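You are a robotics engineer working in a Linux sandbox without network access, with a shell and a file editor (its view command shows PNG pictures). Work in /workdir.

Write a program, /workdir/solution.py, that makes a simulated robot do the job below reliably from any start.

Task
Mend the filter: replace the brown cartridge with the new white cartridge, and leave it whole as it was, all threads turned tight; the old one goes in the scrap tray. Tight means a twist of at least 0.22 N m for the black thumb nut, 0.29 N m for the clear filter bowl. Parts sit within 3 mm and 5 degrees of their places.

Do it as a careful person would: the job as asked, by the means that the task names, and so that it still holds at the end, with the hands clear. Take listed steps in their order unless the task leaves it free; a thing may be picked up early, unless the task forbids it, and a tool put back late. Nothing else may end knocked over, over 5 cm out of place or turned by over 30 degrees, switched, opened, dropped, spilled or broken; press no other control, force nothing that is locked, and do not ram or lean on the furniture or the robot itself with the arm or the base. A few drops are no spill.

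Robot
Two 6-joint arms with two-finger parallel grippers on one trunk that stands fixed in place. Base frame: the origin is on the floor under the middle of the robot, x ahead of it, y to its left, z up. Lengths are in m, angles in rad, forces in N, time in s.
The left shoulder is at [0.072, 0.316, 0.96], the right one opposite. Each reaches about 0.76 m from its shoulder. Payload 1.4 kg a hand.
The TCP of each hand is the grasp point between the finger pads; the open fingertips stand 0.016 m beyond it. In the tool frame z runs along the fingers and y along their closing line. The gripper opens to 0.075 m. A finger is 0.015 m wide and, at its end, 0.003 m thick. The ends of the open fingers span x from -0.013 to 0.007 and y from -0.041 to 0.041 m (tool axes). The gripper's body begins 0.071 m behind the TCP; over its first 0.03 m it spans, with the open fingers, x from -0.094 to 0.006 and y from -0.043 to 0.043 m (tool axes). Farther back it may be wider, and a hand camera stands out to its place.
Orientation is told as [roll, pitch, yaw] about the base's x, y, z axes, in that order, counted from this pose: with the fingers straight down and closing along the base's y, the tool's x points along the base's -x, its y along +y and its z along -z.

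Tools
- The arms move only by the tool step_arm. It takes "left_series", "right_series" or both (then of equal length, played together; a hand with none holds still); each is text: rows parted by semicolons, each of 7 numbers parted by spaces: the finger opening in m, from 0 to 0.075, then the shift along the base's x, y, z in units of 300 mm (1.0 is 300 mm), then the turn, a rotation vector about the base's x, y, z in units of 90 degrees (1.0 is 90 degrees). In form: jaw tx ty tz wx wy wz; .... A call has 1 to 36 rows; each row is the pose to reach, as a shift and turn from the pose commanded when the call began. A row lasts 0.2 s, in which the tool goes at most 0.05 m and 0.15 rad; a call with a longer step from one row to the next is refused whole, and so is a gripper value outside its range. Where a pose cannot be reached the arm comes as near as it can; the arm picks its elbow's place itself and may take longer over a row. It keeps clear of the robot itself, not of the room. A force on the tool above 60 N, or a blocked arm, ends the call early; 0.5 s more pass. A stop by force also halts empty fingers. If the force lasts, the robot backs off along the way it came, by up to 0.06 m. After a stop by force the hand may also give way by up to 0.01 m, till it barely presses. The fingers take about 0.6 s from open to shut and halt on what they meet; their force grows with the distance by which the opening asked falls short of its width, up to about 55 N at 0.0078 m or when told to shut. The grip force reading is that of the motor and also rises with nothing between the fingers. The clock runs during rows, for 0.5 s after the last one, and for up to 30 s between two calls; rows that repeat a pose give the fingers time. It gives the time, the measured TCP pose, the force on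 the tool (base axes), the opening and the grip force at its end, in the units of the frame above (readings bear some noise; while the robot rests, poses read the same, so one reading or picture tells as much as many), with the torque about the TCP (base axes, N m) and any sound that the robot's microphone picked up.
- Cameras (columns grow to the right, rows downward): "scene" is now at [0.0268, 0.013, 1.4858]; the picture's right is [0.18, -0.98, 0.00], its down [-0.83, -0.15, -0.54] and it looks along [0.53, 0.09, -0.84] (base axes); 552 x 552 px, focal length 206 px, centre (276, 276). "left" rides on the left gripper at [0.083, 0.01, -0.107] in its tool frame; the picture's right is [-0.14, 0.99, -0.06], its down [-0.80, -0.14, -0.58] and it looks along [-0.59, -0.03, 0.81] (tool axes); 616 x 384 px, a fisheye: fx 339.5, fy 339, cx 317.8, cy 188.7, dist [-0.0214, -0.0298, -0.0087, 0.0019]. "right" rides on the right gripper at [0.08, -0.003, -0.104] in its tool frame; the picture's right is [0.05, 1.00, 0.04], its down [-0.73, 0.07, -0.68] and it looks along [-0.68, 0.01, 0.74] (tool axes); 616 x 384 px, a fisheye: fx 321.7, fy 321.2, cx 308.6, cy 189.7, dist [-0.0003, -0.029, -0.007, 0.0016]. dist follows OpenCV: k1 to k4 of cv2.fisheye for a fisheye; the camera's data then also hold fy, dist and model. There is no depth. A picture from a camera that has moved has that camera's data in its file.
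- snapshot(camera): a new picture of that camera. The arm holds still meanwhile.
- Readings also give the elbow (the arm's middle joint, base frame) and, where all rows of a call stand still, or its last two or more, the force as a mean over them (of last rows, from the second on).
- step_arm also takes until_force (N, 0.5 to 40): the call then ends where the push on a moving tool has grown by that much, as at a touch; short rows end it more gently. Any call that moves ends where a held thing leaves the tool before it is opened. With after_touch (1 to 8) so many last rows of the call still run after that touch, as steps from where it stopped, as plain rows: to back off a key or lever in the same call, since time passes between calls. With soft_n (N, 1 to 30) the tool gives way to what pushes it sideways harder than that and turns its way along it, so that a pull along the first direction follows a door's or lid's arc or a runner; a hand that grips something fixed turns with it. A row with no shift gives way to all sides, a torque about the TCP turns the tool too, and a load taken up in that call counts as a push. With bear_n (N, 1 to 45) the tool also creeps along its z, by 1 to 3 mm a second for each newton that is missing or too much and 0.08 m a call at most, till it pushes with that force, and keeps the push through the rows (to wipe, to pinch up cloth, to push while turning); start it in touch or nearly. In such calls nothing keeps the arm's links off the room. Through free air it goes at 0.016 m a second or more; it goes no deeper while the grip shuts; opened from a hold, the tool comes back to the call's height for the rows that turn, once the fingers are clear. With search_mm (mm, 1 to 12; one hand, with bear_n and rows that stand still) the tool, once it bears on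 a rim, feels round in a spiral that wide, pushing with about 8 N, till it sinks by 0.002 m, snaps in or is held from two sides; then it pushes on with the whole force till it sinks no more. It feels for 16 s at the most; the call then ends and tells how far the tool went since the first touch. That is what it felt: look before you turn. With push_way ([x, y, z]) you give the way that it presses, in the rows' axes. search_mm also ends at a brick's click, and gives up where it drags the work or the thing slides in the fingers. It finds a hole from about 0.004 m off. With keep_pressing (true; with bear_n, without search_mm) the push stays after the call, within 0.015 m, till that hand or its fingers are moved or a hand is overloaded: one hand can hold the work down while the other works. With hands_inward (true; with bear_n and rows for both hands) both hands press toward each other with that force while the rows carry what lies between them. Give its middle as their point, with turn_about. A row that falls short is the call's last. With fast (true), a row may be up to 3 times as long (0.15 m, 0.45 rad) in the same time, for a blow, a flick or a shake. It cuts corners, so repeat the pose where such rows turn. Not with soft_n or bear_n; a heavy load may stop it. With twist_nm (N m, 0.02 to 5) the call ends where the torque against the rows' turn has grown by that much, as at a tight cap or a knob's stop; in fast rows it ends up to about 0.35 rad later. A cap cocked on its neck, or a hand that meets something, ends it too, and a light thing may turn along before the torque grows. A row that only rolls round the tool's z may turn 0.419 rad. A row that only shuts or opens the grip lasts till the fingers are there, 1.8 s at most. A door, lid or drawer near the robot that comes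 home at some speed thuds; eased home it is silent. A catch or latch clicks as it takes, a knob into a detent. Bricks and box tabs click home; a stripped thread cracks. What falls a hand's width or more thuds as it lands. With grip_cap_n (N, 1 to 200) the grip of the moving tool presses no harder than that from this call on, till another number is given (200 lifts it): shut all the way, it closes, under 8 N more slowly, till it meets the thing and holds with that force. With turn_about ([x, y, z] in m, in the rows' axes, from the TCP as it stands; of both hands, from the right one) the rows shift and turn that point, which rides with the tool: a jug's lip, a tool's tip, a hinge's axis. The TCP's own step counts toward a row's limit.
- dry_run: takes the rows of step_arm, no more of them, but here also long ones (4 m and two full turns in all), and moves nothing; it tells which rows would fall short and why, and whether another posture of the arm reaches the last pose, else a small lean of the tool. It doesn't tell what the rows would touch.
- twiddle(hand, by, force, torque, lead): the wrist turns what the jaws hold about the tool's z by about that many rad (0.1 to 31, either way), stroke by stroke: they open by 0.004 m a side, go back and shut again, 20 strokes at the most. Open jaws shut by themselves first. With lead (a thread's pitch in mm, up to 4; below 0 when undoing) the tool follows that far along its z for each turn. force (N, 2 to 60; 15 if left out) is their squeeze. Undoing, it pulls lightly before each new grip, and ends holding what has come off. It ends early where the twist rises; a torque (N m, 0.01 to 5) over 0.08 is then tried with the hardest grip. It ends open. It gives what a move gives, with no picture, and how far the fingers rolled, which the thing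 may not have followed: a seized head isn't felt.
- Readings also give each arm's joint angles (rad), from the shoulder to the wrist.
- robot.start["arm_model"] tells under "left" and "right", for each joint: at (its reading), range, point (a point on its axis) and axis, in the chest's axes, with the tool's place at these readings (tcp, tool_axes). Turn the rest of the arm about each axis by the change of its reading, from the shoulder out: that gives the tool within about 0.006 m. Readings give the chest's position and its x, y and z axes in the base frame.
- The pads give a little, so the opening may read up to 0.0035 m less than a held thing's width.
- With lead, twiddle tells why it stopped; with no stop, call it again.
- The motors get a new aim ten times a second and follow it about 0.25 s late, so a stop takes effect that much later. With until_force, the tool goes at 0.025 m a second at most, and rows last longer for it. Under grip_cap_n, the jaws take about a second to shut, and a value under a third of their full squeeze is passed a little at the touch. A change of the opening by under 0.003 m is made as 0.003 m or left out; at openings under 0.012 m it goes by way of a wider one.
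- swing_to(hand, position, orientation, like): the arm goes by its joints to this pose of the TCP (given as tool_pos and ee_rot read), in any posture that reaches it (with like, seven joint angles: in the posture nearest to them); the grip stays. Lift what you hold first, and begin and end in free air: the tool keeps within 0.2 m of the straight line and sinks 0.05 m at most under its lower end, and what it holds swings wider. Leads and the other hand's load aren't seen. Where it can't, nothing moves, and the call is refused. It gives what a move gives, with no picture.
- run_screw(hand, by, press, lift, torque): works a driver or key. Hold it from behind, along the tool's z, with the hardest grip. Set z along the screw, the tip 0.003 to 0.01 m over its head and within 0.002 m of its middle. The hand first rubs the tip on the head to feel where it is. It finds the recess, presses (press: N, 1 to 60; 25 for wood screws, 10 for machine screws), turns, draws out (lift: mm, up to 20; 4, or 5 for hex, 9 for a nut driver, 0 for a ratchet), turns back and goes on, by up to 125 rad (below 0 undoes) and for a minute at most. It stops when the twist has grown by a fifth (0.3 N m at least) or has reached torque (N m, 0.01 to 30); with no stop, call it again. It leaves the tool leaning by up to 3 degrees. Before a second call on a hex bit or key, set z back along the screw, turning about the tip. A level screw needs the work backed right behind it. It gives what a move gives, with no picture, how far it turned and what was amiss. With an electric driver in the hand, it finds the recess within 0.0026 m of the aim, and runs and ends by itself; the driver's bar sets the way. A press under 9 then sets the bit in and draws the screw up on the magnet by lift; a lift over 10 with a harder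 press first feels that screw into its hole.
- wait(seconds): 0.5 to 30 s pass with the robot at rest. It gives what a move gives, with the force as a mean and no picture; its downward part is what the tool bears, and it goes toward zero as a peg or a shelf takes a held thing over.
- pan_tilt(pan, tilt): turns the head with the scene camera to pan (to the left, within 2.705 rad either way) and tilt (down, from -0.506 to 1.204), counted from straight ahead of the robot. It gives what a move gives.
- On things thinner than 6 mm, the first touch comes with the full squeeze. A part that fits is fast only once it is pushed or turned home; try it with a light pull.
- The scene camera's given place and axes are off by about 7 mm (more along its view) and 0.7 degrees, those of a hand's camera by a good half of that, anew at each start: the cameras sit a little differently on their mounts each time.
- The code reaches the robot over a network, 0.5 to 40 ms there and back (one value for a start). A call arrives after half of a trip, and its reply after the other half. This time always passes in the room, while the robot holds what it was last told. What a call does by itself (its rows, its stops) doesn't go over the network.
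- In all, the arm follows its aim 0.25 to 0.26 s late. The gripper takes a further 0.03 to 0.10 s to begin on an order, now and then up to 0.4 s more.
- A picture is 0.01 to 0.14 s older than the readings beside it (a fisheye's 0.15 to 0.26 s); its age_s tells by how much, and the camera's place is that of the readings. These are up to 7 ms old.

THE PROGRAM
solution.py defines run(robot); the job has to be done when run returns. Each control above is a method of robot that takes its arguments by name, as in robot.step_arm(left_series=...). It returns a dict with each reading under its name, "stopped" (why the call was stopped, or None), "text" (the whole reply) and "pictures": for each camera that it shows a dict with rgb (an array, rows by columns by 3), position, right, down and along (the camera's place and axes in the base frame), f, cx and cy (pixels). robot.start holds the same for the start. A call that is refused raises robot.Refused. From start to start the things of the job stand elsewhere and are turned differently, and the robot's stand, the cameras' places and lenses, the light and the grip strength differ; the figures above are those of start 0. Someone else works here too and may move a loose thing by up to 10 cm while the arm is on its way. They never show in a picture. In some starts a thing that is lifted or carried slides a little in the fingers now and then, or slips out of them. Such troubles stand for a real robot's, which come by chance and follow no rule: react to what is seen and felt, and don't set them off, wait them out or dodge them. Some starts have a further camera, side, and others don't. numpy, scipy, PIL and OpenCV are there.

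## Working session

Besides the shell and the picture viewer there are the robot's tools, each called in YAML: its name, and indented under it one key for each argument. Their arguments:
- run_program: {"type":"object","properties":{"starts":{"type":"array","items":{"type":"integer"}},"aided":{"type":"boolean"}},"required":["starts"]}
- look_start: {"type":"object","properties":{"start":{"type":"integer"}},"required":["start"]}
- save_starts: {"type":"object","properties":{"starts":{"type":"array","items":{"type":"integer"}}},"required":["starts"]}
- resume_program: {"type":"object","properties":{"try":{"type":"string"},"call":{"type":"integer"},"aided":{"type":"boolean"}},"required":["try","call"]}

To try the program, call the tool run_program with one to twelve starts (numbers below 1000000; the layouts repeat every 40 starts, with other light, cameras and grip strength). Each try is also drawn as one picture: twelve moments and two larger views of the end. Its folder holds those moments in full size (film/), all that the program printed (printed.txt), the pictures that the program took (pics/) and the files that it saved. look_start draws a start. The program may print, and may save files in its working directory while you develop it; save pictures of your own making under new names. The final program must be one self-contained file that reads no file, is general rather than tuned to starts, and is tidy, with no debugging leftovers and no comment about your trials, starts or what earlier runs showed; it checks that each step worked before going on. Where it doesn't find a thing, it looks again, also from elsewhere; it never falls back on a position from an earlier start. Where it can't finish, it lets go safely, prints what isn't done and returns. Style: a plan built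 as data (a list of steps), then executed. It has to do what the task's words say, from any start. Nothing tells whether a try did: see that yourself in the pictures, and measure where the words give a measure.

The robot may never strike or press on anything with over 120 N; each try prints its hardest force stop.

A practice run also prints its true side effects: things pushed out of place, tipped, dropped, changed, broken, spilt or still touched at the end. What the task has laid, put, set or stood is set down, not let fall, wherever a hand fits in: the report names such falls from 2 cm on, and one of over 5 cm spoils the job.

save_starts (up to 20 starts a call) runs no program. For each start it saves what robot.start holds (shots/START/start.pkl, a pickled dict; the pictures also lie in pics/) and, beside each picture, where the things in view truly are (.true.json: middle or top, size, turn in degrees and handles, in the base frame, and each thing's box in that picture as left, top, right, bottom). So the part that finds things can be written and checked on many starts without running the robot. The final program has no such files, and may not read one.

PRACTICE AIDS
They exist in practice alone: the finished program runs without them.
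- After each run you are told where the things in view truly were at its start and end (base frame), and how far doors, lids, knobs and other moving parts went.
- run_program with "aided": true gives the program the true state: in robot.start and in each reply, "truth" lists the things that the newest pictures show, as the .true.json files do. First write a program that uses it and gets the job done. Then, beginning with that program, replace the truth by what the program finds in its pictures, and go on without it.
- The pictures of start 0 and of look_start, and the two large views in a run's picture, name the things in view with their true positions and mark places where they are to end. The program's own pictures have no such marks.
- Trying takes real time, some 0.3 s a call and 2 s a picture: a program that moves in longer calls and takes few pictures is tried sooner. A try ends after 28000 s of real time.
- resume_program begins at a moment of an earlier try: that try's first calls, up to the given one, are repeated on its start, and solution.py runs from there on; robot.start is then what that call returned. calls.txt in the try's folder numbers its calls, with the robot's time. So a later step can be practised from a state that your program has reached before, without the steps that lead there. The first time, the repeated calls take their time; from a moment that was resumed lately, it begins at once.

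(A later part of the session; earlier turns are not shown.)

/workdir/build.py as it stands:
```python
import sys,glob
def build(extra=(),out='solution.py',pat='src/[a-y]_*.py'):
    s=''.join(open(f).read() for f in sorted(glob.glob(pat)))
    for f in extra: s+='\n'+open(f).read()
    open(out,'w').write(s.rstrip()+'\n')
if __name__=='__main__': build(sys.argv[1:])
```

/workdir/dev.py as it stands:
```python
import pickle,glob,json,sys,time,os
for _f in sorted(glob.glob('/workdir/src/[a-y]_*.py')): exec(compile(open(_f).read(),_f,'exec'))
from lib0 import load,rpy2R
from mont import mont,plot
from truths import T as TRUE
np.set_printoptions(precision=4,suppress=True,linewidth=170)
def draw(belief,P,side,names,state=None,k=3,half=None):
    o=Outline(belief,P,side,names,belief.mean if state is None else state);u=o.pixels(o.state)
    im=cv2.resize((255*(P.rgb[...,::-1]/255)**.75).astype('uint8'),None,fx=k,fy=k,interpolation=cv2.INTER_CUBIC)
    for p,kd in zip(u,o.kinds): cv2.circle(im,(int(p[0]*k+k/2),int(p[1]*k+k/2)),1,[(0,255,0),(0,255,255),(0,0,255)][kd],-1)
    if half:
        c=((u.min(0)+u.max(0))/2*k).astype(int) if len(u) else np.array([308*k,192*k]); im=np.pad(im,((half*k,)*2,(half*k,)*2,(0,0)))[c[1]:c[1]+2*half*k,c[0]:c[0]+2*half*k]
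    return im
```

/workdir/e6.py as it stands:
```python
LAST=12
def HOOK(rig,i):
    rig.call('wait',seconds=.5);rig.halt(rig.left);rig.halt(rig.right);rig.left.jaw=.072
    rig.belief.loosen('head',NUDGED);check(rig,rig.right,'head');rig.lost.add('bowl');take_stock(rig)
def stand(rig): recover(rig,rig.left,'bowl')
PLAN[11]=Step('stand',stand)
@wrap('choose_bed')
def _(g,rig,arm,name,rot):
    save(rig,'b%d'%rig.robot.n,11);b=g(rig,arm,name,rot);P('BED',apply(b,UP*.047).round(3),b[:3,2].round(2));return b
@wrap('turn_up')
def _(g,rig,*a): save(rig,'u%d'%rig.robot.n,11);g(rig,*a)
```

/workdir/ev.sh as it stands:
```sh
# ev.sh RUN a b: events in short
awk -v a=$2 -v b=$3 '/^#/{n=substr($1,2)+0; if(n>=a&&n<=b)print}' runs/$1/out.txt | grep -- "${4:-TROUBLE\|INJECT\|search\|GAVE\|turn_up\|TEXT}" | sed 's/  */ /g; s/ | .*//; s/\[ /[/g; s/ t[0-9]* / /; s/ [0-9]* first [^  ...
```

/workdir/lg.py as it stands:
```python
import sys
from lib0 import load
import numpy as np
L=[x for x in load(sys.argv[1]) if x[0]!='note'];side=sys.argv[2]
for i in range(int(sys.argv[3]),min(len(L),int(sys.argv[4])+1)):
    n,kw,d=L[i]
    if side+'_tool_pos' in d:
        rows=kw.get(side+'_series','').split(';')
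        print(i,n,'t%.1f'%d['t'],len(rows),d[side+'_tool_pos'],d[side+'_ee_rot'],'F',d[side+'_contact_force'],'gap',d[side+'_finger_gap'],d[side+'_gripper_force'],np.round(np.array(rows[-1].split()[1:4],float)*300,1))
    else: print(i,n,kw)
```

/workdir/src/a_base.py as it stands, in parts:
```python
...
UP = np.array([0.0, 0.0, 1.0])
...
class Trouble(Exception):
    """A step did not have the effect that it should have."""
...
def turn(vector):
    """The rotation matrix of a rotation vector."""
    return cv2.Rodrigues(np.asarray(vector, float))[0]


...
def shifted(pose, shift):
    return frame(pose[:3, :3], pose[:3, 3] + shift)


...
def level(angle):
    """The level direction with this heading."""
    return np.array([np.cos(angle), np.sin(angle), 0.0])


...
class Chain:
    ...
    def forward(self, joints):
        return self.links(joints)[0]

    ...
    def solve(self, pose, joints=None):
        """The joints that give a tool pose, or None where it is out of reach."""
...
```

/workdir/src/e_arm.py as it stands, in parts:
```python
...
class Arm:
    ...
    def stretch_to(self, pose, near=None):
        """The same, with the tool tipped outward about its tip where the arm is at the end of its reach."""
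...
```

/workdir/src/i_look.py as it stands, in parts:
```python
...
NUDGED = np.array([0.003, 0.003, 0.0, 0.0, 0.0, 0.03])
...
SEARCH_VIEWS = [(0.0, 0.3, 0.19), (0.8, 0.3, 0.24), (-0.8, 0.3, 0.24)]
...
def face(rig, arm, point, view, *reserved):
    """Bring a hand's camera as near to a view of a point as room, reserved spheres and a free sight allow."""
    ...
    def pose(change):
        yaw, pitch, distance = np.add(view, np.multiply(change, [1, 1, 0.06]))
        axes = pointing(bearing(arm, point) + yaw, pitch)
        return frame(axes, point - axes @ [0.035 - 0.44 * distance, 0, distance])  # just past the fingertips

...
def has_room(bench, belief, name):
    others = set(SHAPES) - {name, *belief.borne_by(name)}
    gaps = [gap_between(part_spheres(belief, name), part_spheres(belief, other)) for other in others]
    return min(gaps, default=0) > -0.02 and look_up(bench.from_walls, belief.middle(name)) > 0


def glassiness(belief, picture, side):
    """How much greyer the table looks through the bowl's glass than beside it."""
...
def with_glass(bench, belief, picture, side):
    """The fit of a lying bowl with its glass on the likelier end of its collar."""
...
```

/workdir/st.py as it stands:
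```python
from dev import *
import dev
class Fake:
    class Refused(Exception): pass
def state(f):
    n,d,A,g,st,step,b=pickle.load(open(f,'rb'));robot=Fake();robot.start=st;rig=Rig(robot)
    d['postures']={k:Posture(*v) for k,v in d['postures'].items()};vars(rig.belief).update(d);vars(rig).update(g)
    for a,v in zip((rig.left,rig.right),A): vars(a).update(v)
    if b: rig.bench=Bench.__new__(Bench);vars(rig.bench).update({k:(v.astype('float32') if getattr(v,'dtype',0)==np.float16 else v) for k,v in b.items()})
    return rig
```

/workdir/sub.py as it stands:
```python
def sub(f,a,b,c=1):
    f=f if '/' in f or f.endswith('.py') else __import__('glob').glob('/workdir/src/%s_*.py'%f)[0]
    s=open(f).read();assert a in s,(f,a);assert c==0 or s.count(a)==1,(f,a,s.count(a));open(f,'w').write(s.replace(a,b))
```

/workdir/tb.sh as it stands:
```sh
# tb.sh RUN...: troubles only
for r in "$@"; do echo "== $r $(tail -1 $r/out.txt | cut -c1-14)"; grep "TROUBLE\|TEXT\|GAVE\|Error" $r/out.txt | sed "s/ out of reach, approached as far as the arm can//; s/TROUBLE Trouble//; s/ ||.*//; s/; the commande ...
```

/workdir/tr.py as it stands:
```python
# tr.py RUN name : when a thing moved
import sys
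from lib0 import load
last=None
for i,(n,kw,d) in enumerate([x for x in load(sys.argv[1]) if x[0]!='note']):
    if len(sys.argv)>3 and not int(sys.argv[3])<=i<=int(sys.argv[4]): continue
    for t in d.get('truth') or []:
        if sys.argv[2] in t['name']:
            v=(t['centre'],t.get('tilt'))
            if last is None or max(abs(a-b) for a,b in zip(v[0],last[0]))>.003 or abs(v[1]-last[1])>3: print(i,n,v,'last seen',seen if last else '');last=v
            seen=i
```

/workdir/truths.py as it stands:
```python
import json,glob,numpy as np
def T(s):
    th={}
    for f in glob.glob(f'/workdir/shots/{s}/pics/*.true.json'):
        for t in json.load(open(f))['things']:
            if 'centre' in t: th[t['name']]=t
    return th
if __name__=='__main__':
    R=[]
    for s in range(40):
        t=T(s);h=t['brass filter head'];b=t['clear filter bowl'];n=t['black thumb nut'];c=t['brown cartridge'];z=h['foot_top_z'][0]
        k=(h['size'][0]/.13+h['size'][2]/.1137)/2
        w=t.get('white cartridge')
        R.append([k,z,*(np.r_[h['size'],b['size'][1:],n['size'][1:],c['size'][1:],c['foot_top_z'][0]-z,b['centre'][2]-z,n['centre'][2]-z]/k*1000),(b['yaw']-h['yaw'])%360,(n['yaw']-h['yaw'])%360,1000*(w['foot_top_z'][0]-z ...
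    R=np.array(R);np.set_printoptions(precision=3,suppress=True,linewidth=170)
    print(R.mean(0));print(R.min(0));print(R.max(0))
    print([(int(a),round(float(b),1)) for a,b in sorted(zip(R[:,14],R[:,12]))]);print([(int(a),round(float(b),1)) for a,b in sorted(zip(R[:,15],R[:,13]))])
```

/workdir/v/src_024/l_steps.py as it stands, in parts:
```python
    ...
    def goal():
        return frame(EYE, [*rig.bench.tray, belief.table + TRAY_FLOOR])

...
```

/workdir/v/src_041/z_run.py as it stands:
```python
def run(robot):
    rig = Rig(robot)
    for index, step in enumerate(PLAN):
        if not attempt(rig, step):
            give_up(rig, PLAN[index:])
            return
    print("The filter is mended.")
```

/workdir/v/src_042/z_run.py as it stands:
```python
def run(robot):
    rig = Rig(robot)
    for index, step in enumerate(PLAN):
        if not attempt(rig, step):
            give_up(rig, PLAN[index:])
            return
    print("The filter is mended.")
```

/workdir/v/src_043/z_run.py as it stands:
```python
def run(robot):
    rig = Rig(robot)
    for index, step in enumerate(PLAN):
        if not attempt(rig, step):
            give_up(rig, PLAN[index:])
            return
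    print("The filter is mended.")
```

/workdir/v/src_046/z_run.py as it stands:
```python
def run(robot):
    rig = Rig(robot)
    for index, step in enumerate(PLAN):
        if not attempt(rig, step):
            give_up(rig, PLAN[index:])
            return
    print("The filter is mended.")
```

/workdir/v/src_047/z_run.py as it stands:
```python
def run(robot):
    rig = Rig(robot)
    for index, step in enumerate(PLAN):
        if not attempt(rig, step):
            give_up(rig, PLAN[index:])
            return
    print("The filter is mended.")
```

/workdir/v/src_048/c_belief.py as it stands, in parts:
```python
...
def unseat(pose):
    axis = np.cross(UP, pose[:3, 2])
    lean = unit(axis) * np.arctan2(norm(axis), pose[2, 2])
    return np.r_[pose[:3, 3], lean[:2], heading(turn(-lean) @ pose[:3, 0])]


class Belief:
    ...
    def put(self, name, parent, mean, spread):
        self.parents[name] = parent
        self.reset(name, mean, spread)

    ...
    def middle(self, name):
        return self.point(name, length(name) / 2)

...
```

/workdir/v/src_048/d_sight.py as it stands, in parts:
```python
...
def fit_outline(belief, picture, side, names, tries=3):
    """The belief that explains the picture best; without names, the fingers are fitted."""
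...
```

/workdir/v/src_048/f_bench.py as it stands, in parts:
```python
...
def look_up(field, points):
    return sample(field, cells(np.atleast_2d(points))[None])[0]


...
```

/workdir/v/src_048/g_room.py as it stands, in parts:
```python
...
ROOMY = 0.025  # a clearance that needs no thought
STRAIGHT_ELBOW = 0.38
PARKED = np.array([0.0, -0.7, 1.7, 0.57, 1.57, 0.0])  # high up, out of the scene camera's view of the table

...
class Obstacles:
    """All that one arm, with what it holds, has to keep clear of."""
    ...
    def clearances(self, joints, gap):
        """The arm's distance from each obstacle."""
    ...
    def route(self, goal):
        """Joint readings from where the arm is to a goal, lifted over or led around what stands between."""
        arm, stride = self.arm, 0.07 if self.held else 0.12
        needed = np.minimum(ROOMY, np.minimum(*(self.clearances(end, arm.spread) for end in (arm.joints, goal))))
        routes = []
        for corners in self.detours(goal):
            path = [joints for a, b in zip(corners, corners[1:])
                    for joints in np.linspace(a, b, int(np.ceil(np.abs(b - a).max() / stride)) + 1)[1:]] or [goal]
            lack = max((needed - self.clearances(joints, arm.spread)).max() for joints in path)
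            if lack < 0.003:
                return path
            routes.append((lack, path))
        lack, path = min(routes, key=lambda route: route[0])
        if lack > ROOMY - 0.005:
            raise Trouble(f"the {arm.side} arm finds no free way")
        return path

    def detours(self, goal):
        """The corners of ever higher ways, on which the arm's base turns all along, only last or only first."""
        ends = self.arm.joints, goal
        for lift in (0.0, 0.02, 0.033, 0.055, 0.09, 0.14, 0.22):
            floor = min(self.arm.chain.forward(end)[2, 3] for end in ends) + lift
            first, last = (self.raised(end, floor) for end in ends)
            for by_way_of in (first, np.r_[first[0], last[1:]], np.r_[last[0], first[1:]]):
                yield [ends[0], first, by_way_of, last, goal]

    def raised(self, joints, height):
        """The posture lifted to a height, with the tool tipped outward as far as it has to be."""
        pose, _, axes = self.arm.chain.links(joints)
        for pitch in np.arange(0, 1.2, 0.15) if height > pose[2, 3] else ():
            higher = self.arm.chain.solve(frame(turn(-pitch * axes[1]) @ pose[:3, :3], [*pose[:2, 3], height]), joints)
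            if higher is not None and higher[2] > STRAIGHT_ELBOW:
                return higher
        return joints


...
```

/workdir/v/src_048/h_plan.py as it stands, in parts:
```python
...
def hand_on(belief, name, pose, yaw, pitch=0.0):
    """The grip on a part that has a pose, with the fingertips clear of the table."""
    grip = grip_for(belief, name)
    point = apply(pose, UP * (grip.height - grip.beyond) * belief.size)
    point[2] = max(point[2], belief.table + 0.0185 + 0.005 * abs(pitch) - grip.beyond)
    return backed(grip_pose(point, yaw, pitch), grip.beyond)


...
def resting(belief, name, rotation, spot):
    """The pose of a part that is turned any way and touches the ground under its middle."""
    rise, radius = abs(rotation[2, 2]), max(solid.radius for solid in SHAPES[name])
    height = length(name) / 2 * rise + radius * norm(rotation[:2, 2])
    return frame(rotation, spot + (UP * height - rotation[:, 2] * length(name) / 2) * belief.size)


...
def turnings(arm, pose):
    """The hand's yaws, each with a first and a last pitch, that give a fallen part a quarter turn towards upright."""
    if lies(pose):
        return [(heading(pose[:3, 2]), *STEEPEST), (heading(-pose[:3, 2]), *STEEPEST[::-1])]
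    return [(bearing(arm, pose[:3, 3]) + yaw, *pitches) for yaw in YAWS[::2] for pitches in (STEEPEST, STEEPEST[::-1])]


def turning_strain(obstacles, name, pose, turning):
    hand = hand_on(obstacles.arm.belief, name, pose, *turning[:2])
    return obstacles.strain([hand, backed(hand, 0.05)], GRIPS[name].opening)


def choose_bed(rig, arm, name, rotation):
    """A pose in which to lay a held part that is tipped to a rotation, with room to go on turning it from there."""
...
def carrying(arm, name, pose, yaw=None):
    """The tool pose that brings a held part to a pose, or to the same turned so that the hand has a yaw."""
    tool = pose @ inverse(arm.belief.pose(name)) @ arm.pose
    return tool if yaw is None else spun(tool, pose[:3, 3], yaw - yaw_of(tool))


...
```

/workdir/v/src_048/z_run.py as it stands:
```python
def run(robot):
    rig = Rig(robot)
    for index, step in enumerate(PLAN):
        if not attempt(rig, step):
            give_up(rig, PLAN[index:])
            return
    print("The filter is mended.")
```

```bash
cd /workdir && rm v/glass?.pkl && cat > e_.py <<'E'
from sub import sub
sub('i','def with_glass(bench, belief, picture, side):','def with_glass(belief, picture, side):')
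sub('i','''    best = max(belief, flipped, key=lambda each: (has_room(bench, each, "bowl"), glassiness(each, picture, side)))
    return fit_outline(best, picture, side, ["bowl"])
''','''    flip = glassiness(flipped, picture, side) > glassiness(belief, picture, side) + 0.025
    return fit_outline(flipped if flip else belief, picture, side, ["bowl"])
''')
sub('i','with_glass(rig.bench, belief, picture, side))','with_glass(belief, picture, side))')
E
python e_.py; cat > t46.py <<'E'
from st import *
r=state('runs/060_start145/u332.pkl');L=r.left;B=r.belief;name='bowl';L.shunned=[]
# the bowl as it ended in 050/145
a=np.radians(108);rot=turn(np.pi/2*level(a+np.pi/2));p=resting(B,name,rot,np.array([.485-.011,.262+.014,0]))
B.put(name,'table',unseat(p),NUDGED);pose=B.pose(name);O=Obstacles(r,L,[name]);print(pose[:3,2].round(2),look_up(r.bench.from_leaflet,B.middle(name)))
for yaw,_,_ in turnings(L,pose):
  for pitch in (-.58,-.25,0,.4,.8):
    h=hand_on(B,name,pose,yaw,pitch);j=L.solve(h)
    print(round(yaw,2),pitch,None if j is None else (round(turning_strain(O,name,pose,(yaw,pitch)),2),np.round(O.clearances(j,.072)*1e3).astype(int)[[3,7,8,10,11]]))
E
OMP_NUM_THREADS=1 python t46.py
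```

```text
[-0.31  0.95  0.  ] [0.0583]
1.88 -0.58 (np.float64(1.63), array([26, 36, 57, 63, 83]))
1.88 -0.25 (np.float64(0.05), array([27, 37, 56, 56, 68]))
1.88 0 (np.float64(0.1), array([24, 38, 56, 46, 58]))
1.88 0.4 (np.float64(2.36), array([-29,  36,  55,  32,  46]))
1.88 0.8 None
-1.26 -0.58 (np.float64(4.78), array([-91,  20,  23,  26,  46]))
-1.26 -0.25 (np.float64(3.39), array([-59,  29,  38,  26,  44]))
-1.26 0 (np.float64(2.38), array([-34,  33,  54,  26,  40]))
-1.26 0.4 (np.float64(0.77), array([ 7, 38, 57, 29, 34]))
-1.26 0.8 (np.float64(0.53), array([27, 38, 57, 43, 42]))
```

```bash
cd /workdir && n=$(ls runs/050_start145/pics | grep png | grep -v ^000 | grep -n 451_left | cut -d: -f1); grep snapshot runs/050_start145/calls.txt | sed -n ${n}p; sed -i "s/rig.belief.loosen('head',NUDGED);check(rig,rig.right,'head');rig.lost.add('bowl');take_stock(rig)/rig.right.jaw=.036;rig.belief.loosen('head',NUDGED);check(rig,rig.left,'head');rig.lost.add('bowl');rig.belief.put('bowl','table',[.47,.28,0,0,0,0],ROUGHLY)/" e6.py; python build.py devlib.py trace.py e6.py blob.py
```

```text
400 1047.7 s snapshot
```

resume_program:
  try: "050_start145"
  call: 400
  aided: true

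```text
start 145: the program ran to its end; ended at 1215 s after 54 calls; force stops 0; side effects: none; picture: runs/061_start145/film.png
truly, at the start (base frame, m): brass filter head middle [0.358, 0.136, 0.805], turned -34.0 degrees; white cartridge middle [0.325, -0.351, 0.785], turned -74.0 degrees; black thumb nut middle [0.358, 0.136, 0.858], turned -34.0 degrees; clear filter bowl middle [0.358, 0.136, 0.831], turned 48.0 degrees; brown cartridge middle [0.358, 0.136, 0.821], turned -34.0 degrees; scrap tray top [0.349, -0.063, 0.751], turned -102.0 degrees; scrap tray middle [0.349, -0.063, 0.759], turned -102.0 degrees; filter parts tray middle [0.4, -0.322, 0.754], turned -100.0 degrees; filter leaflet middle [0.602, 0.101, 0.879], turned -101.0 degrees
truly, at the end (base frame, m): brass filter head middle [0.381, 0.218, 0.805], turned -62.0 degrees; white cartridge middle [0.381, 0.218, 0.821], turned -72.0 degrees; black thumb nut middle [0.381, 0.218, 0.858], turned -30.0 degrees; clear filter bowl middle [0.349, 0.444, 0.775], turned -3.0 degrees; brown cartridge middle [0.354, -0.069, 0.78], turned -64.0 degrees; scrap tray top [0.349, -0.063, 0.751], turned -102.0 degrees; short yellow arm middle [0.569, -0.556, 1.469], turned -102.0 degrees; right sock tree tray middle [0.662, -0.527, 1.44], turned -102.0 degrees
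```

```bash
cd /workdir && ./ev.sh 061_start145 0 999 "TROUBLE\|search\|GAVE\|BED" 130 | head -20
```

```text
#287 search l bowl True 0.64/112 [0.492 0.229 0.031 -1.478 -0.544 -0. ] || bowl [0.485, 0.262, 0.775] y-162 t90
#289 search l bowl True 0.67/138 [0.494 0.228 0.029 -1.476 -0.556 -0. ] || bowl [0.485, 0.262, 0.775] y-162 t90
#295 BED [0.356 0.436 0.799] [-0.06 0.18 0.98]
#298 ('stopped in row 6 (left hand): the held thing left the tool; the commanded pose is now the measured one') send<play<follow<t
#304 search l bowl True 0.61/111 [0.503 0.246 0.028 -1.444 -0.627 -0. ] || bowl [0.493, 0.279, 0.775] y-160 t90
#306 search l bowl True 0.64/139 [0.504 0.247 0.029 -1.448 -0.632 0. ] || bowl [0.493, 0.279, 0.775] y-160 t90
#312 BED [0.332 0.46 0.777] [0.01 -1. -0.01]
#312 ('the left arm finds no free way') route<travel<lay_down<turn_up<<lambda><<lambda><recover<stand
#316 BED [0.332 0.46 0.777] [0.01 -1. -0.01]
#316 ('the left arm finds no free way') route<travel<lay_down<recover<stand
#320 BED [0.332 0.46 0.777] [0.01 -1. -0. ]
#320 ('the left arm finds no free way') route<travel<lay_down<recover<stand
#324 BED [0.332 0.46 0.777] [0.01 -1. -0. ]
#324 ('the left arm finds no free way') route<travel<lay_down<recover<stand
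#328 BED [0.332 0.46 0.777] [0.01 -1. -0. ]
#334 ('the left arm finds no free way') route<travel<face<find<recover<stand
#334 GAVE UP
```

```bash
cd /workdir && cat > t47.py <<'E'
from st import *
import dev,time
def show(O,goal):
    arm=O.arm;needed=np.minimum(ROOMY,np.minimum(*(O.clearances(e,arm.spread) for e in (arm.joints,goal))));o=[]
    print('from',arm.joints.round(2),'to',goal.round(2),'need',(needed*1e3).round().astype(int));t=time.time()
    for c in O.detours(goal):
        path=[j for a,b in zip(c,c[1:]) for j in np.linspace(a,b,int(np.ceil(np.abs(b-a).max()/.12))+1)[1:]]
        l=np.max([needed-O.clearances(j,arm.spread) for j in path],0);o.append('%d@%d'%(l.max()*1e3,l.argmax()))
        if l.max()<.003:break
    print(*o[:40],len(o),o[-1],round(time.time()-t,1))
for f in ('b295','b312'):
    r=state(f'runs/061_start145/{f}.pkl');L=r.left;B=r.belief
    tip=0 if f=='b312' else min((1.38,-1.38),key=lambda t:-(turn(-t*L.pose[:3,1])@B.pose('bowl')[:3,:3])[2,2])
    bed=choose_bed(r,L,'bowl',turn(-tip*L.pose[:3,1])@B.pose('bowl')[:3,:3])
    show(Obstacles(r,L),L.stretch_to(carrying(L,'bowl',shifted(bed,UP*.025))))
r=state('runs/061_start145/x334.pkl');dev.travel=lambda rig,arm,p:show(Obstacles(rig,arm),arm.stretch_to(p))
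dev.face(r,r.left,r.belief.middle('bowl'),SEARCH_VIEWS[0])
E
OMP_NUM_THREADS=1 python t47.py
```

```text
from [-0.21  0.64  1.86  0.46  0.75 -1.4 ] to [-0.05  0.51  1.92  0.86  2.09 -1.24] need [12 25 25 12 25 25 25 25 25 25 25 25 25]
43@0 43@0 43@0 33@0 33@0 33@0 28@0 28@0 28@0 19@0 19@0 19@7 -4@3 13 -4@3 0.1
from [-0.22  0.67  1.77  0.61  1.29  1.73] to [-0.16  0.31  2.32  0.43  1.78 -1.75] need [12 25 25  7 25 25 25 25 25 25 25 25 25]
48@8 43@8 59@8 37@8 35@4 43@8 28@10 35@4 44@10 29@10 35@4 44@10 23@4 35@4 36@11 23@4 36@4 20@4 24@4 36@4 20@4 21 20@4 0.4
from [-0.1   0.22  2.29  0.53  1.8  -1.7 ] to [-0.06 -0.32  2.23  0.95  1.93  0.99] need [25 25 25 25 25 25 25 25 25 25 25 25 14 25]
33@4 36@4 27@4 34@4 37@4 28@4 35@4 37@4 28@4 36@4 38@4 29@4 37@4 39@4 31@4 37@4 40@4 31@4 37@4 40@4 31@4 21 31@4 0.3
```

```bash
cd /workdir && cat > e_.py <<'E'
from sub import sub
sub('g','''        routes = []
        for corners in self.detours(goal):
            path = [joints for a, b in zip(corners, corners[1:])
                    for joints in np.linspace(a, b, int(np.ceil(np.abs(b - a).max() / stride)) + 1)[1:]] or [goal]
            lack = max((needed - self.clearances(joints, arm.spread)).max() for joints in path)
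            if lack < 0.003:
                return path
            routes.append((lack, path))
        lack, path = min(routes, key=lambda route: route[0])
        if lack > ROOMY - 0.005:
            raise Trouble(f"the {arm.side} arm finds no free way")
        return path
''','''        least, best = np.inf, None
        for ways, bearable in ((self.detours(goal), 0.01), (self.roundabouts(goal), ROOMY - 0.005)):
            for corners in ways:
                path = [joints for a, b in zip(corners, corners[1:])
                        for joints in np.linspace(a, b, int(np.ceil(np.abs(b - a).max() / stride)) + 1)[1:]] or [goal]
                lack = max((needed - self.clearances(joints, arm.spread)).max() for joints in path)
                if lack < least:
                    least, best = lack, path
                if least < 0.003:
                    break
            if least < bearable:
                return best
        raise Trouble(f"the {arm.side} arm finds no free way")
''')
sub('g','''        for lift in (0.0, 0.02, 0.033, 0.055, 0.09, 0.14, 0.22):
''','''        for lift in LIFTS:
''')
sub('g','''    def raised(self, joints, height):''','''    def roundabouts(self, goal):
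        """The corners of ways on which the hand rolls only at some posture off the straight way."""
        chain, ends, chance = self.arm.chain, (self.arm.joints, goal), np.random.default_rng(len(self.arm.shunned))
        for spread in np.linspace(0.1, 0.5, 200):
            first, last = (self.raised(end, chain.forward(end)[2, 3] + chance.choice(LIFTS)) for end in ends)
            aside = (first + last) / 2 + chance.normal(0, spread, 6) * [1, 1, 1, 1, 0.3, 0]
            if aside[2] > STRAIGHT_ELBOW and np.all((aside > chain.low + 0.1) & (aside < chain.high - 0.1)):
                yield [ends[0], first, np.r_[aside[:5], first[5]], np.r_[aside[:5], last[5]], last, goal]

    def raised(self, joints, height):''')
sub('g','''STRAIGHT_ELBOW = 0.38
''','''LIFTS = (0.0, 0.02, 0.033, 0.055, 0.09, 0.14, 0.22)
STRAIGHT_ELBOW = 0.38
''')
E
python e_.py; sed -i 's/O.detours(goal)/O.roundabouts(goal)/; s/o\[:40\]/o[:0]/' t47.py; OMP_NUM_THREADS=1 python t47.py | grep -v ^from; python tr.py runs/061_start145 bowl 10 20 | cut -c1-50;  python build.py devlib.py trace.py e6.py blob.py
```

```text
1 -2@3 0.0
17 2@4 0.4
11 0@4 0.3
10 snapshot ([0.485, 0.262, 0.775], 90) last seen 
14 step_arm ([0.483, 0.262, 0.791], 90) last seen 
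15 step_arm ([0.493, 0.279, 0.775], 90) last seen 
```

resume_program:
  try: "050_start145"
  call: 400
  aided: true

```text
start 145: the program ran to its end; ended at 1109 s after 25 calls; force stops 0; side effects: none; picture: runs/062_start145/film.png
truly, at the start (base frame, m): brass filter head middle [0.358, 0.136, 0.805], turned -34.0 degrees; white cartridge middle [0.325, -0.351, 0.785], turned -74.0 degrees; black thumb nut middle [0.358, 0.136, 0.858], turned -34.0 degrees; clear filter bowl middle [0.358, 0.136, 0.831], turned 48.0 degrees; brown cartridge middle [0.358, 0.136, 0.821], turned -34.0 degrees; scrap tray top [0.349, -0.063, 0.751], turned -102.0 degrees; scrap tray middle [0.349, -0.063, 0.759], turned -102.0 degrees; filter parts tray middle [0.4, -0.322, 0.754], turned -100.0 degrees; filter leaflet middle [0.602, 0.101, 0.879], turned -101.0 degrees
truly, at the end (base frame, m): brass filter head middle [0.381, 0.218, 0.805], turned -62.0 degrees; white cartridge middle [0.381, 0.218, 0.821], turned -72.0 degrees; black thumb nut middle [0.381, 0.218, 0.858], turned -30.0 degrees; clear filter bowl middle [0.374, 0.411, 0.797], turned -126.0 degrees; brown cartridge middle [0.354, -0.069, 0.78], turned -64.0 degrees; scrap tray top [0.349, -0.063, 0.751], turned -102.0 degrees; filter leaflet middle [0.602, 0.101, 0.879], turned -101.0 degrees; short yellow arm middle [0.569, -0.556, 1.469], turned -102.0 degrees; right sock tree tray middle [0.662, -0.527, 1.44], turned -102.0 degrees
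```

```bash
cd /workdir && ./ev.sh 062_start145 0 999 "TROUBLE\|search\|GAVE\|BED" 110 | head -16
```

```text
#287 search l bowl True 0.66/112 [0.493 0.228 0.029 -1.482 -0.548 -0. ] || bowl [0.485, 0.262, 0.775] y-162 t9
#289 search l bowl True 0.64/139 [0.494 0.228 0.029 -1.478 -0.562 -0. ] || bowl [0.485, 0.262, 0.775] y-162 t9
#297 BED [0.356 0.436 0.8 ] [-0.05 0.19 0.98]
#304 search l bowl True 0.70/131 [0.362 0.422 0. 0. 0. 0. ] || bowl [0.374, 0.411, 0.797] y-126 t0
#306 search l bowl True 0.76/171 [0.362 0.422 0.001 0. 0. 0. ] || bowl [0.374, 0.411, 0.797] y-126 t0
```

```bash
cd /workdir && cp -r src v/src_063 && python build.py src/z_run.py && python lint2.py | cut -c1-80; python build.py devlib.py trace.py
```

```text
attrs never read set()
defs unused ['__init__', '__init__', '__init__', '__init__', '__init__', '__init
globals unused []
long []
```

run_program:
  starts: [150,151,152,153,154,155,156,157,158,159,160,161]
  aided: true

```text
start 150: the program ran to its end; ended at 958 s after 397 calls; force stops 0; side effects: none; picture: runs/063_start150/film.png
truly, at the start (base frame, m): brass filter head middle [0.375, 0.241, 0.8], turned -125.0 degrees; white cartridge middle [0.365, -0.233, 0.78], turned 49.0 degrees; black thumb nut middle [0.375, 0.241, 0.856], turned -134.0 degrees; clear filter bowl middle [0.375, 0.241, 0.826], turned -125.0 degrees; brown cartridge middle [0.375, 0.241, 0.817], turned -125.0 degrees; scrap tray top [0.375, 0.032, 0.746], turned 170.0 degrees; scrap tray middle [0.375, 0.032, 0.754], turned 170.0 degrees; filter parts tray middle [0.462, -0.224, 0.748], turned -100.0 degrees; filter leaflet middle [0.675, 0.18, 0.865], turned -92.0 degrees
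truly, at the end (base frame, m): brass filter head middle [0.375, 0.241, 0.8], turned -125.0 degrees; white cartridge middle [0.375, 0.24, 0.817], turned 173.0 degrees; black thumb nut middle [0.375, 0.241, 0.854], turned -89.0 degrees; clear filter bowl middle [0.375, 0.241, 0.826], turned -73.0 degrees; brown cartridge middle [0.374, 0.027, 0.775], turned -179.0 degrees; scrap tray top [0.375, 0.032, 0.746], turned 170.0 degrees; short yellow arm middle [0.646, -0.485, 1.469], turned -98.0 degrees

start 151: the program ran to its end; ended at 416 s after 160 calls; force stops 0; side effects: none; picture: runs/063_start151/film.png
truly, at the start (base frame, m): brass filter head middle [0.192, 0.509, 0.796], turned -95.0 degrees; white cartridge middle [0.504, -0.072, 0.778], turned 80.0 degrees; black thumb nut middle [0.192, 0.509, 0.848], turned 168.0 degrees; clear filter bowl middle [0.192, 0.509, 0.821], turned 28.0 degrees; brown cartridge middle [0.192, 0.509, 0.812], turned -95.0 degrees; scrap tray top [0.29, 0.254, 0.745], turned 72.0 degrees; scrap tray middle [0.29, 0.254, 0.754], turned 72.0 degrees; filter leaflet middle [0.561, 0.412, 0.879], turned -78.0 degrees; filter parts tray middle [0.528, -0.02, 0.749], turned -75.0 degrees
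truly, at the end (base frame, m): brass filter head middle [0.301, -0.007, 0.796], turned -68.0 degrees; white cartridge middle [0.504, -0.072, 0.778], turned 80.0 degrees; black thumb nut middle [0.695, -0.109, 0.764], turned -165.0 degrees; clear filter bowl middle [0.442, 0.175, 0.788], turned 83.0 degrees; brown cartridge middle [0.302, -0.007, 0.812], turned -66.0 degrees; scrap tray top [0.29, 0.254, 0.745], turned 72.0 degrees; grey spacer middle [0.604, 0.547, 1.449], turned -81.0 degrees; white tree stand middle [0.714, 0.409, 1.514], turned -81.0 degrees

start 152: the program ran to its end; ended at 910 s after 403 calls; force stops 0; side effects: none; picture: runs/063_start152/film.png
truly, at the start (base frame, m): brass filter head middle [0.405, 0.391, 0.789], turned -82.0 degrees; white cartridge middle [0.508, -0.211, 0.769], turned -178.0 degrees; black thumb nut middle [0.405, 0.391, 0.842], turned -82.0 degrees; clear filter bowl middle [0.405, 0.391, 0.816], turned 145.0 degrees; brown cartridge middle [0.405, 0.391, 0.805], turned -82.0 degrees; scrap tray top [0.524, 0.086, 0.735], turned -172.0 degrees; filter parts tray middle [0.617, -0.165, 0.738], turned -79.0 degrees; scrap tray middle [0.524, 0.086, 0.744], turned -172.0 degrees
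truly, at the end (base frame, m): brass filter head middle [0.41, 0.39, 0.789], turned -81.0 degrees; white cartridge middle [0.41, 0.39, 0.805], turned 122.0 degrees; black thumb nut middle [0.41, 0.39, 0.842], turned -45.0 degrees; clear filter bowl middle [0.41, 0.39, 0.814], turned 62.0 degrees; brown cartridge middle [0.51, 0.083, 0.764], turned 30.0 degrees; scrap tray top [0.524, 0.086, 0.735], turned -172.0 degrees

start 153: the program ran to its end; ended at 949 s after 393 calls; force stops 0; side effects: none; picture: runs/063_start153/film.png
truly, at the start (base frame, m): brass filter head middle [0.445, 0.223, 0.79], turned -117.0 degrees; white cartridge middle [0.362, -0.303, 0.772], turned -39.0 degrees; black thumb nut middle [0.445, 0.223, 0.842], turned 112.0 degrees; clear filter bowl middle [0.445, 0.223, 0.815], turned -117.0 degrees; brown cartridge middle [0.445, 0.223, 0.806], turned -117.0 degrees; scrap tray top [0.408, 0.056, 0.739], turned 12.0 degrees; scrap tray middle [0.408, 0.056, 0.748], turned 12.0 degrees; filter parts tray middle [0.439, -0.228, 0.742], turned -102.0 degrees; filter leaflet middle [0.657, 0.136, 0.868], turned -104.0 degrees
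truly, at the end (base frame, m): brass filter head middle [0.448, 0.224, 0.79], turned -117.0 degrees; white cartridge middle [0.448, 0.223, 0.806], turned 57.0 degrees; black thumb nut middle [0.448, 0.224, 0.841], turned -78.0 degrees; clear filter bowl middle [0.448, 0.224, 0.815], turned -115.0 degrees; brown cartridge middle [0.412, 0.053, 0.767], turned 152.0 degrees; scrap tray top [0.408, 0.056, 0.739], turned 12.0 degrees; grey spacer middle [0.663, -0.366, 1.443], turned -103.0 degrees; short yellow arm middle [0.634, -0.496, 1.459], turned -103.0 degrees

start 154: the program ran to its end; ended at 876 s after 394 calls; force stops 0; side effects: none; picture: runs/063_start154/film.png
truly, at the start (base frame, m): brass filter head middle [0.442, 0.236, 0.793], turned -70.0 degrees; white cartridge middle [0.449, -0.283, 0.773], turned -37.0 degrees; black thumb nut middle [0.442, 0.236, 0.848], turned -162.0 degrees; clear filter bowl middle [0.442, 0.236, 0.819], turned -70.0 degrees; brown cartridge middle [0.442, 0.236, 0.81], turned -70.0 degrees; scrap tray top [0.458, 0.077, 0.738], turned -93.0 degrees; scrap tray middle [0.458, 0.077, 0.747], turned -93.0 degrees; filter parts tray middle [0.579, -0.196, 0.742], turned -101.0 degrees
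truly, at the end (base frame, m): brass filter head middle [0.445, 0.236, 0.793], turned -70.0 degrees; white cartridge middle [0.444, 0.236, 0.81], turned -73.0 degrees; black thumb nut middle [0.445, 0.236, 0.847], turned 46.0 degrees; clear filter bowl middle [0.445, 0.236, 0.819], turned 25.0 degrees; brown cartridge middle [0.459, 0.074, 0.768], turned -43.0 degrees; scrap tray top [0.458, 0.077, 0.738], turned -93.0 degrees

start 155: the program ran to its end; ended at 1126 s after 499 calls; force stops 0; side effects: none; picture: runs/063_start155/film.png
truly, at the start (base frame, m): brass filter head middle [0.393, 0.321, 0.791], turned -77.0 degrees; white cartridge middle [0.514, -0.208, 0.772], turned 140.0 degrees; black thumb nut middle [0.393, 0.321, 0.842], turned -77.0 degrees; clear filter bowl middle [0.393, 0.321, 0.816], turned 8.0 degrees; brown cartridge middle [0.393, 0.321, 0.807], turned -77.0 degrees; scrap tray top [0.443, 0.12, 0.74], turned -88.0 degrees; scrap tray middle [0.443, 0.12, 0.749], turned -88.0 degrees; filter parts tray middle [0.565, -0.134, 0.743], turned -75.0 degrees
truly, at the end (base frame, m): brass filter head middle [0.394, 0.321, 0.791], turned -76.0 degrees; white cartridge middle [0.393, 0.321, 0.807], turned 81.0 degrees; black thumb nut middle [0.394, 0.321, 0.842], turned 29.0 degrees; clear filter bowl middle [0.394, 0.321, 0.816], turned -9.0 degrees; brown cartridge middle [0.441, 0.117, 0.768], turned -7.0 degrees; scrap tray top [0.443, 0.12, 0.74], turned -88.0 degrees

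start 156: the program ran to its end; ended at 1007 s after 476 calls; force stops 0; side effects: none; picture: runs/063_start156/film.png
truly, at the start (base frame, m): brass filter head middle [0.423, 0.0, 0.796], turned -159.0 degrees; white cartridge middle [0.115, -0.53, 0.777], turned -88.0 degrees; black thumb nut middle [0.423, 0.0, 0.848], turned -159.0 degrees; clear filter bowl middle [0.423, 0.0, 0.822], turned -43.0 degrees; brown cartridge middle [0.423, 0.0, 0.812], turned -159.0 degrees; scrap tray top [0.263, -0.195, 0.743], turned -165.0 degrees; scrap tray middle [0.263, -0.195, 0.751], turned -165.0 degrees; hall door middle [0.291, 0.661, 1.004], turned to 0.0 degrees (shut 0.0, open 100.0); filter leaflet middle [0.568, -0.293, 0.868], turned -151.0 degrees; filter parts tray middle [0.191, -0.489, 0.746], turned -124.0 degrees
truly, at the end (base frame, m): brass filter head middle [0.424, 0.002, 0.796], turned -159.0 degrees; white cartridge middle [0.425, 0.002, 0.812], turned 164.0 degrees; black thumb nut middle [0.424, 0.002, 0.848], turned -126.0 degrees; clear filter bowl middle [0.424, 0.002, 0.821], turned -114.0 degrees; brown cartridge middle [0.259, -0.197, 0.772], turned -121.0 degrees; scrap tray top [0.263, -0.195, 0.743], turned -165.0 degrees; white tree stand middle [0.68, -0.418, 1.511], turned -135.0 degrees
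truly, parts that move: hall door turns from 0 (shut) to 100 (open) degrees: 0 at the start, 0 to 0 on the way, 0 at the end

start 157: the program ran to its end; ended at 1017 s after 344 calls; force stops 0; side effects: none; picture: runs/063_start157/film.png
truly, at the start (base frame, m): brass filter head middle [0.483, 0.077, 0.787], turned -144.0 degrees; black thumb nut middle [0.483, 0.077, 0.839], turned 75.0 degrees; clear filter bowl middle [0.483, 0.077, 0.812], turned -144.0 degrees; brown cartridge middle [0.483, 0.077, 0.803], turned -144.0 degrees; scrap tray top [0.325, -0.161, 0.736], turned -91.0 degrees; scrap tray middle [0.325, -0.161, 0.745], turned -91.0 degrees; filter leaflet middle [0.623, -0.238, 0.865], turned -123.0 degrees; filter parts tray middle [0.247, -0.451, 0.739], turned -133.0 degrees
truly, at the end (base frame, m): brass filter head middle [0.426, 0.044, 0.787], turned -60.0 degrees; white cartridge middle [0.106, -0.473, 0.769], turned -30.0 degrees; black thumb nut middle [0.487, 0.123, 0.739], turned -89.0 degrees; clear filter bowl middle [0.514, 0.216, 0.78], turned 18.0 degrees; brown cartridge middle [0.329, -0.164, 0.764], turned -55.0 degrees; scrap tray top [0.325, -0.161, 0.736], turned -91.0 degrees; grey spacer middle [0.418, -0.646, 1.441], turned -126.0 degrees

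start 158: the program ran to its end; ended at 918 s after 379 calls; force stops 0; side effects: none; picture: runs/063_start158/film.png
truly, at the start (base frame, m): brass filter head middle [0.455, 0.452, 0.806], turned -47.0 degrees; white cartridge middle [0.574, -0.164, 0.786], turned -3.0 degrees; black thumb nut middle [0.455, 0.452, 0.861], turned 178.0 degrees; clear filter bowl middle [0.455, 0.452, 0.833], turned -47.0 degrees; brown cartridge middle [0.455, 0.452, 0.823], turned -47.0 degrees; scrap tray top [0.454, 0.204, 0.752], turned -76.0 degrees; filter parts tray middle [0.587, -0.105, 0.754], turned -76.0 degrees; hall door middle [-0.229, 0.723, 1.013], turned to 0.0 degrees (shut 0.0, open 100.0)
truly, at the end (base frame, m): brass filter head middle [0.452, 0.454, 0.806], turned -47.0 degrees; white cartridge middle [0.452, 0.454, 0.823], turned 16.0 degrees; black thumb nut middle [0.452, 0.454, 0.861], turned 110.0 degrees; clear filter bowl middle [0.452, 0.454, 0.833], turned 9.0 degrees; brown cartridge middle [0.451, 0.203, 0.782], turned -88.0 degrees; scrap tray top [0.454, 0.204, 0.752], turned -76.0 degrees
truly, parts that move: hall door turns from 0 (shut) to 100 (open) degrees: 0 at the start, 0 to 0 on the way, 0 at the end

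start 159: the program ran to its end; ended at 886 s after 397 calls; force stops 0; side effects: none; picture: runs/063_start159/film.png
truly, at the start (base frame, m): brass filter head middle [0.474, 0.297, 0.798], turned -37.0 degrees; white cartridge middle [0.599, -0.196, 0.779], turned -111.0 degrees; black thumb nut middle [0.474, 0.297, 0.851], turned -34.0 degrees; clear filter bowl middle [0.474, 0.297, 0.824], turned 88.0 degrees; brown cartridge middle [0.474, 0.297, 0.814], turned -37.0 degrees; scrap tray top [0.432, 0.101, 0.746], turned -60.0 degrees; scrap tray middle [0.432, 0.101, 0.754], turned -60.0 degrees; filter leaflet middle [0.672, 0.337, 0.867], turned -76.0 degrees
truly, at the end (base frame, m): brass filter head middle [0.474, 0.297, 0.798], turned -37.0 degrees; white cartridge middle [0.473, 0.297, 0.814], turned -42.0 degrees; black thumb nut middle [0.474, 0.297, 0.85], turned -83.0 degrees; clear filter bowl middle [0.474, 0.297, 0.823], turned -4.0 degrees; brown cartridge middle [0.433, 0.098, 0.774], turned -52.0 degrees; scrap tray top [0.432, 0.101, 0.746], turned -60.0 degrees

start 160: the program ran to its end; ended at 923 s after 393 calls; force stops 0; side effects: none; picture: runs/063_start160/film.png
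truly, at the start (base frame, m): brass filter head middle [0.416, 0.303, 0.798], turned -51.0 degrees; white cartridge middle [0.545, -0.204, 0.779], turned 4.0 degrees; black thumb nut middle [0.416, 0.303, 0.853], turned 0.0 degrees; clear filter bowl middle [0.416, 0.303, 0.824], turned -51.0 degrees; brown cartridge middle [0.416, 0.303, 0.815], turned -51.0 degrees; scrap tray top [0.473, 0.138, 0.744], turned 73.0 degrees; scrap tray middle [0.473, 0.138, 0.752], turned 73.0 degrees; hall door middle [-0.225, 0.616, 1.005], turned to 0.0 degrees (shut 0.0, open 100.0)
truly, at the end (base frame, m): brass filter head middle [0.416, 0.303, 0.798], turned -51.0 degrees; white cartridge middle [0.416, 0.303, 0.815], turned 23.0 degrees; black thumb nut middle [0.416, 0.303, 0.852], turned 11.0 degrees; clear filter bowl middle [0.416, 0.303, 0.824], turned -6.0 degrees; brown cartridge middle [0.468, 0.138, 0.773], turned -21.0 degrees; scrap tray top [0.473, 0.138, 0.744], turned 73.0 degrees
truly, parts that move: hall door turns from 0 (shut) to 100 (open) degrees: 0 at the start, 0 to 0 on the way, 0 at the end

start 161: the program ran to its end; ended at 1115 s after 513 calls; force stops 0; side effects: none; picture: runs/063_start161/film.png
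truly, at the start (base frame, m): brass filter head middle [0.449, 0.446, 0.791], turned -134.0 degrees; white cartridge middle [0.578, -0.141, 0.772], turned -168.0 degrees; black thumb nut middle [0.449, 0.446, 0.843], turned -134.0 degrees; clear filter bowl middle [0.449, 0.446, 0.818], turned 126.0 degrees; brown cartridge middle [0.449, 0.446, 0.808], turned -134.0 degrees; scrap tray top [0.524, 0.19, 0.739], turned -71.0 degrees; scrap tray middle [0.524, 0.19, 0.747], turned -71.0 degrees; filter parts tray middle [0.705, -0.079, 0.742], turned -103.0 degrees
truly, at the end (base frame, m): brass filter head middle [0.454, 0.441, 0.791], turned -134.0 degrees; white cartridge middle [0.454, 0.442, 0.808], turned 135.0 degrees; black thumb nut middle [0.454, 0.441, 0.843], turned -113.0 degrees; clear filter bowl middle [0.454, 0.441, 0.816], turned -82.0 degrees; brown cartridge middle [0.52, 0.193, 0.768], turned -53.0 degrees; scrap tray top [0.524, 0.19, 0.739], turned -71.0 degrees
```

```bash
cd /workdir && ./tb.sh runs/063* | grep -v "^==.*real time.*XX" | sed 's/ real time.*//; s/<<lambda>//g; s/== runs.063_start/== /' | cut -c1-140
```

```text
== 150
#104 t242   TEXT None ["left hand: row 1 (row 1: the arm can't take that pose from this posture; short by 0.0 m and 0.052 rad)"]
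== 151
#124 t336   TEXT None ['heard: thud']
#124 t336 ('the thumb nut is not between the fingers') stroke<unscrew<take_off
#143 t384 ('there is no room for standing the thumb nut up') easiest<turn_up<recover<take_off
#159 t411 GAVE UP
== 152
== 153
== 154
== 155
#68 t141   TEXT None ["left hand: row 1 (row 1: the arm can't take that pose from this posture; short by 0.0 m and 0.052 rad)"]
#373 t839 ('the bowl is not where it should be') check<seen_grip<straddle<take<take_for_fitting<start_thread<screw_on
== 156
#64 t126   TEXT None ["left hand: row 1 (row 1: the arm can't take that pose from this posture; short by 0.0 m and 0.052 rad)"]
#77 t159   TEXT None ["left hand: row 1 (row 1: the arm can't take that pose from this posture; short by 0.0 m and 0.07 rad)"]
#80 t167   TEXT None ["left hand: row 1 (row 1: the arm can't take that pose from this posture; short by 0.0 m and 0.052 rad)"]
#376 t814 ('the left hand cannot reach [0.388 0.001 0.779]') stretch_to<path<start_thread<screw_on
== 157
#215 t586 ('the white cartridge is not to be found') find<recover<fitting_arm<fit_cartridge
#343 t1011 GAVE UP
== 158
== 159
#27 t56 ('the filter has slid down through the fingers') check_grip<set_down<shift_part<move_filter<bring_filter
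#253 t547 ('the thumb nut has not caught its thread') start_thread<screw_on
== 160
== 161
#337 t690 ('the thumb nut has not caught its thread') start_thread<screw_on
```

```bash
cd /workdir && ./ev.sh 063_start151 112 130 "stroke\|comes_off\|look" 130 | sed 's/ R \[.*//'; ./ev.sh 063_start157 0 216 "search r new\|STEP 8" 120 | head -8; python mont.py v/a.png 2 0.8 $(ls runs/063_start157/pics/*scene.png | sed -n '2p;3p')
```

```text
#112 stroke nut -0.31>0.88 jaw 20.0 gap 25.0 rise 3.1 lag6 17 Tz -0.08 gf 18.2 off [0.0 -0.3]
#113 look l head 0.74/461 [-0.0 -0.3 -0.0] old[-0.0 0.1] nut[108.1] || head [0.301, -0.007, 0.796] y-68 t0
#114 stroke nut -0.31>0.88 jaw 20.0 gap 24.5 rise 0.7 lag6 18 Tz -0.07 gf 18.9 off [0.0 0.3]
#115 stroke nut -0.31>0.88 jaw 20.0 gap 24.8 rise 2.0 lag6 9 Tz -0.06 gf 18.2 off [-0.4 -0.0]
#116 stroke nut -0.31>0.88 jaw 20.0 gap 25.0 rise 2.8 lag6 15 Tz -0.07 gf 17.7 off [0.7 1.0]
#117 stroke nut -0.31>0.88 jaw 20.0 gap 24.8 rise 1.2 lag6 19 Tz -0.12 gf 18.8 off [0.1 0.1]
#118 look l head 0.75/460 [-0.0 0.1 0.2] old[-0.0 0.1] nut[108.9] || head [0.301, -0.007, 0.796] y-68 t0
#119 stroke nut -0.31>0.88 jaw 20.0 gap 24.5 rise 1.6 lag6 14 Tz -0.06 gf 18.9 off [-0.6 0.2]
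#120 stroke nut -0.31>0.88 jaw 20.0 gap 25.0 rise 1.9 lag6 19 Tz -0.04 gf 18.1 off [-0.4 0.2]
#121 stroke nut -0.31>0.88 jaw 20.0 gap 25.0 rise 2.2 lag6 14 Tz -0.11 gf 18.6 off [-0.1 0.0]
#122 stroke nut -0.31>0.88 jaw 20.0 gap 24.8 rise 1.6 lag6 20 Tz -0.03 gf 17.7 off [-0.2 0.1]
#123 look l head 0.74/457 [0.1 0.1 -0.1] old[-0.0 0.1] nut[109.7] || head [0.301, -0.007, 0.796] y-68 t0
#124 ('the thumb nut is not between the fingers') stroke<unscrew<take_off
#192 STEP 8 put the white cartridge on the rod real 838 cpu 32 size 0.962 0.7309
#195 search r new False 0.42/125 [0.108 -0.468 0.009 0. 0. 0. ] || new [0.106, -0.473, 0.769] y-30 t0
#197 search r new True 0.70/110 [0.115 -0.475 0.001 0. 0. 0. ] || new [0.106, -0.473, 0.769] y-30 t0
#199 search r new False 0.37/167 [0.115 -0.475 0.001 0. 0. 0. ] || new [0.106, -0.473, 0.769] y-30 t0
#201 search r new True 0.72/109 [0.112 -0.476 0. 0. 0. 0. ] || new [0.106, -0.473, 0.769] y-30 t0
#203 search r new False 0.36/163 [0.112 -0.476 0. 0. 0. 0. ] || new [0.106, -0.473, 0.769] y-30 t0
#209 search r new True 0.49/127 [0.115 -0.476 0. 0. 0. -0. ] || new [0.106, -0.473, 0.769] y-30 t0
#211 search r new False 0.39/162 [0.115 -0.476 0. 0. 0. -0. ] || new [0.106, -0.473, 0.769] y-30 t0
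```

View /workdir/v/a.png

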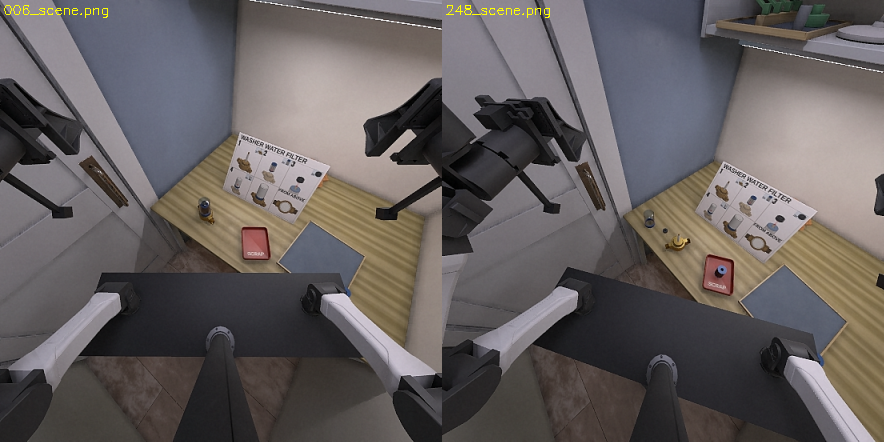

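```bash
cd /workdir && python mont.py v/a.png 2 0.5 runs/063_start157/fit0197.jpg runs/063_start157/fit0199.jpg; python lg.py runs/063_start151 left 122 124 | cut -c1-130
```

```text
122 step_arm t329.8 17 [0.3014, -0.0086, 0.8688] [0.004, 0.023, 0.937] F [5.9, -7.7, -2.1] gap 0.0248 17.7 [ 0.  -0.   0.2]
123 snapshot {'camera': 'left'}
124 step_arm t336.3 17 [0.3034, -0.0123, 0.8778] [-0.014, 0.035, 0.945] F [5.7, -7.5, -0.2] gap 0.0 0.1 [-0.1  0.   0.1]
```

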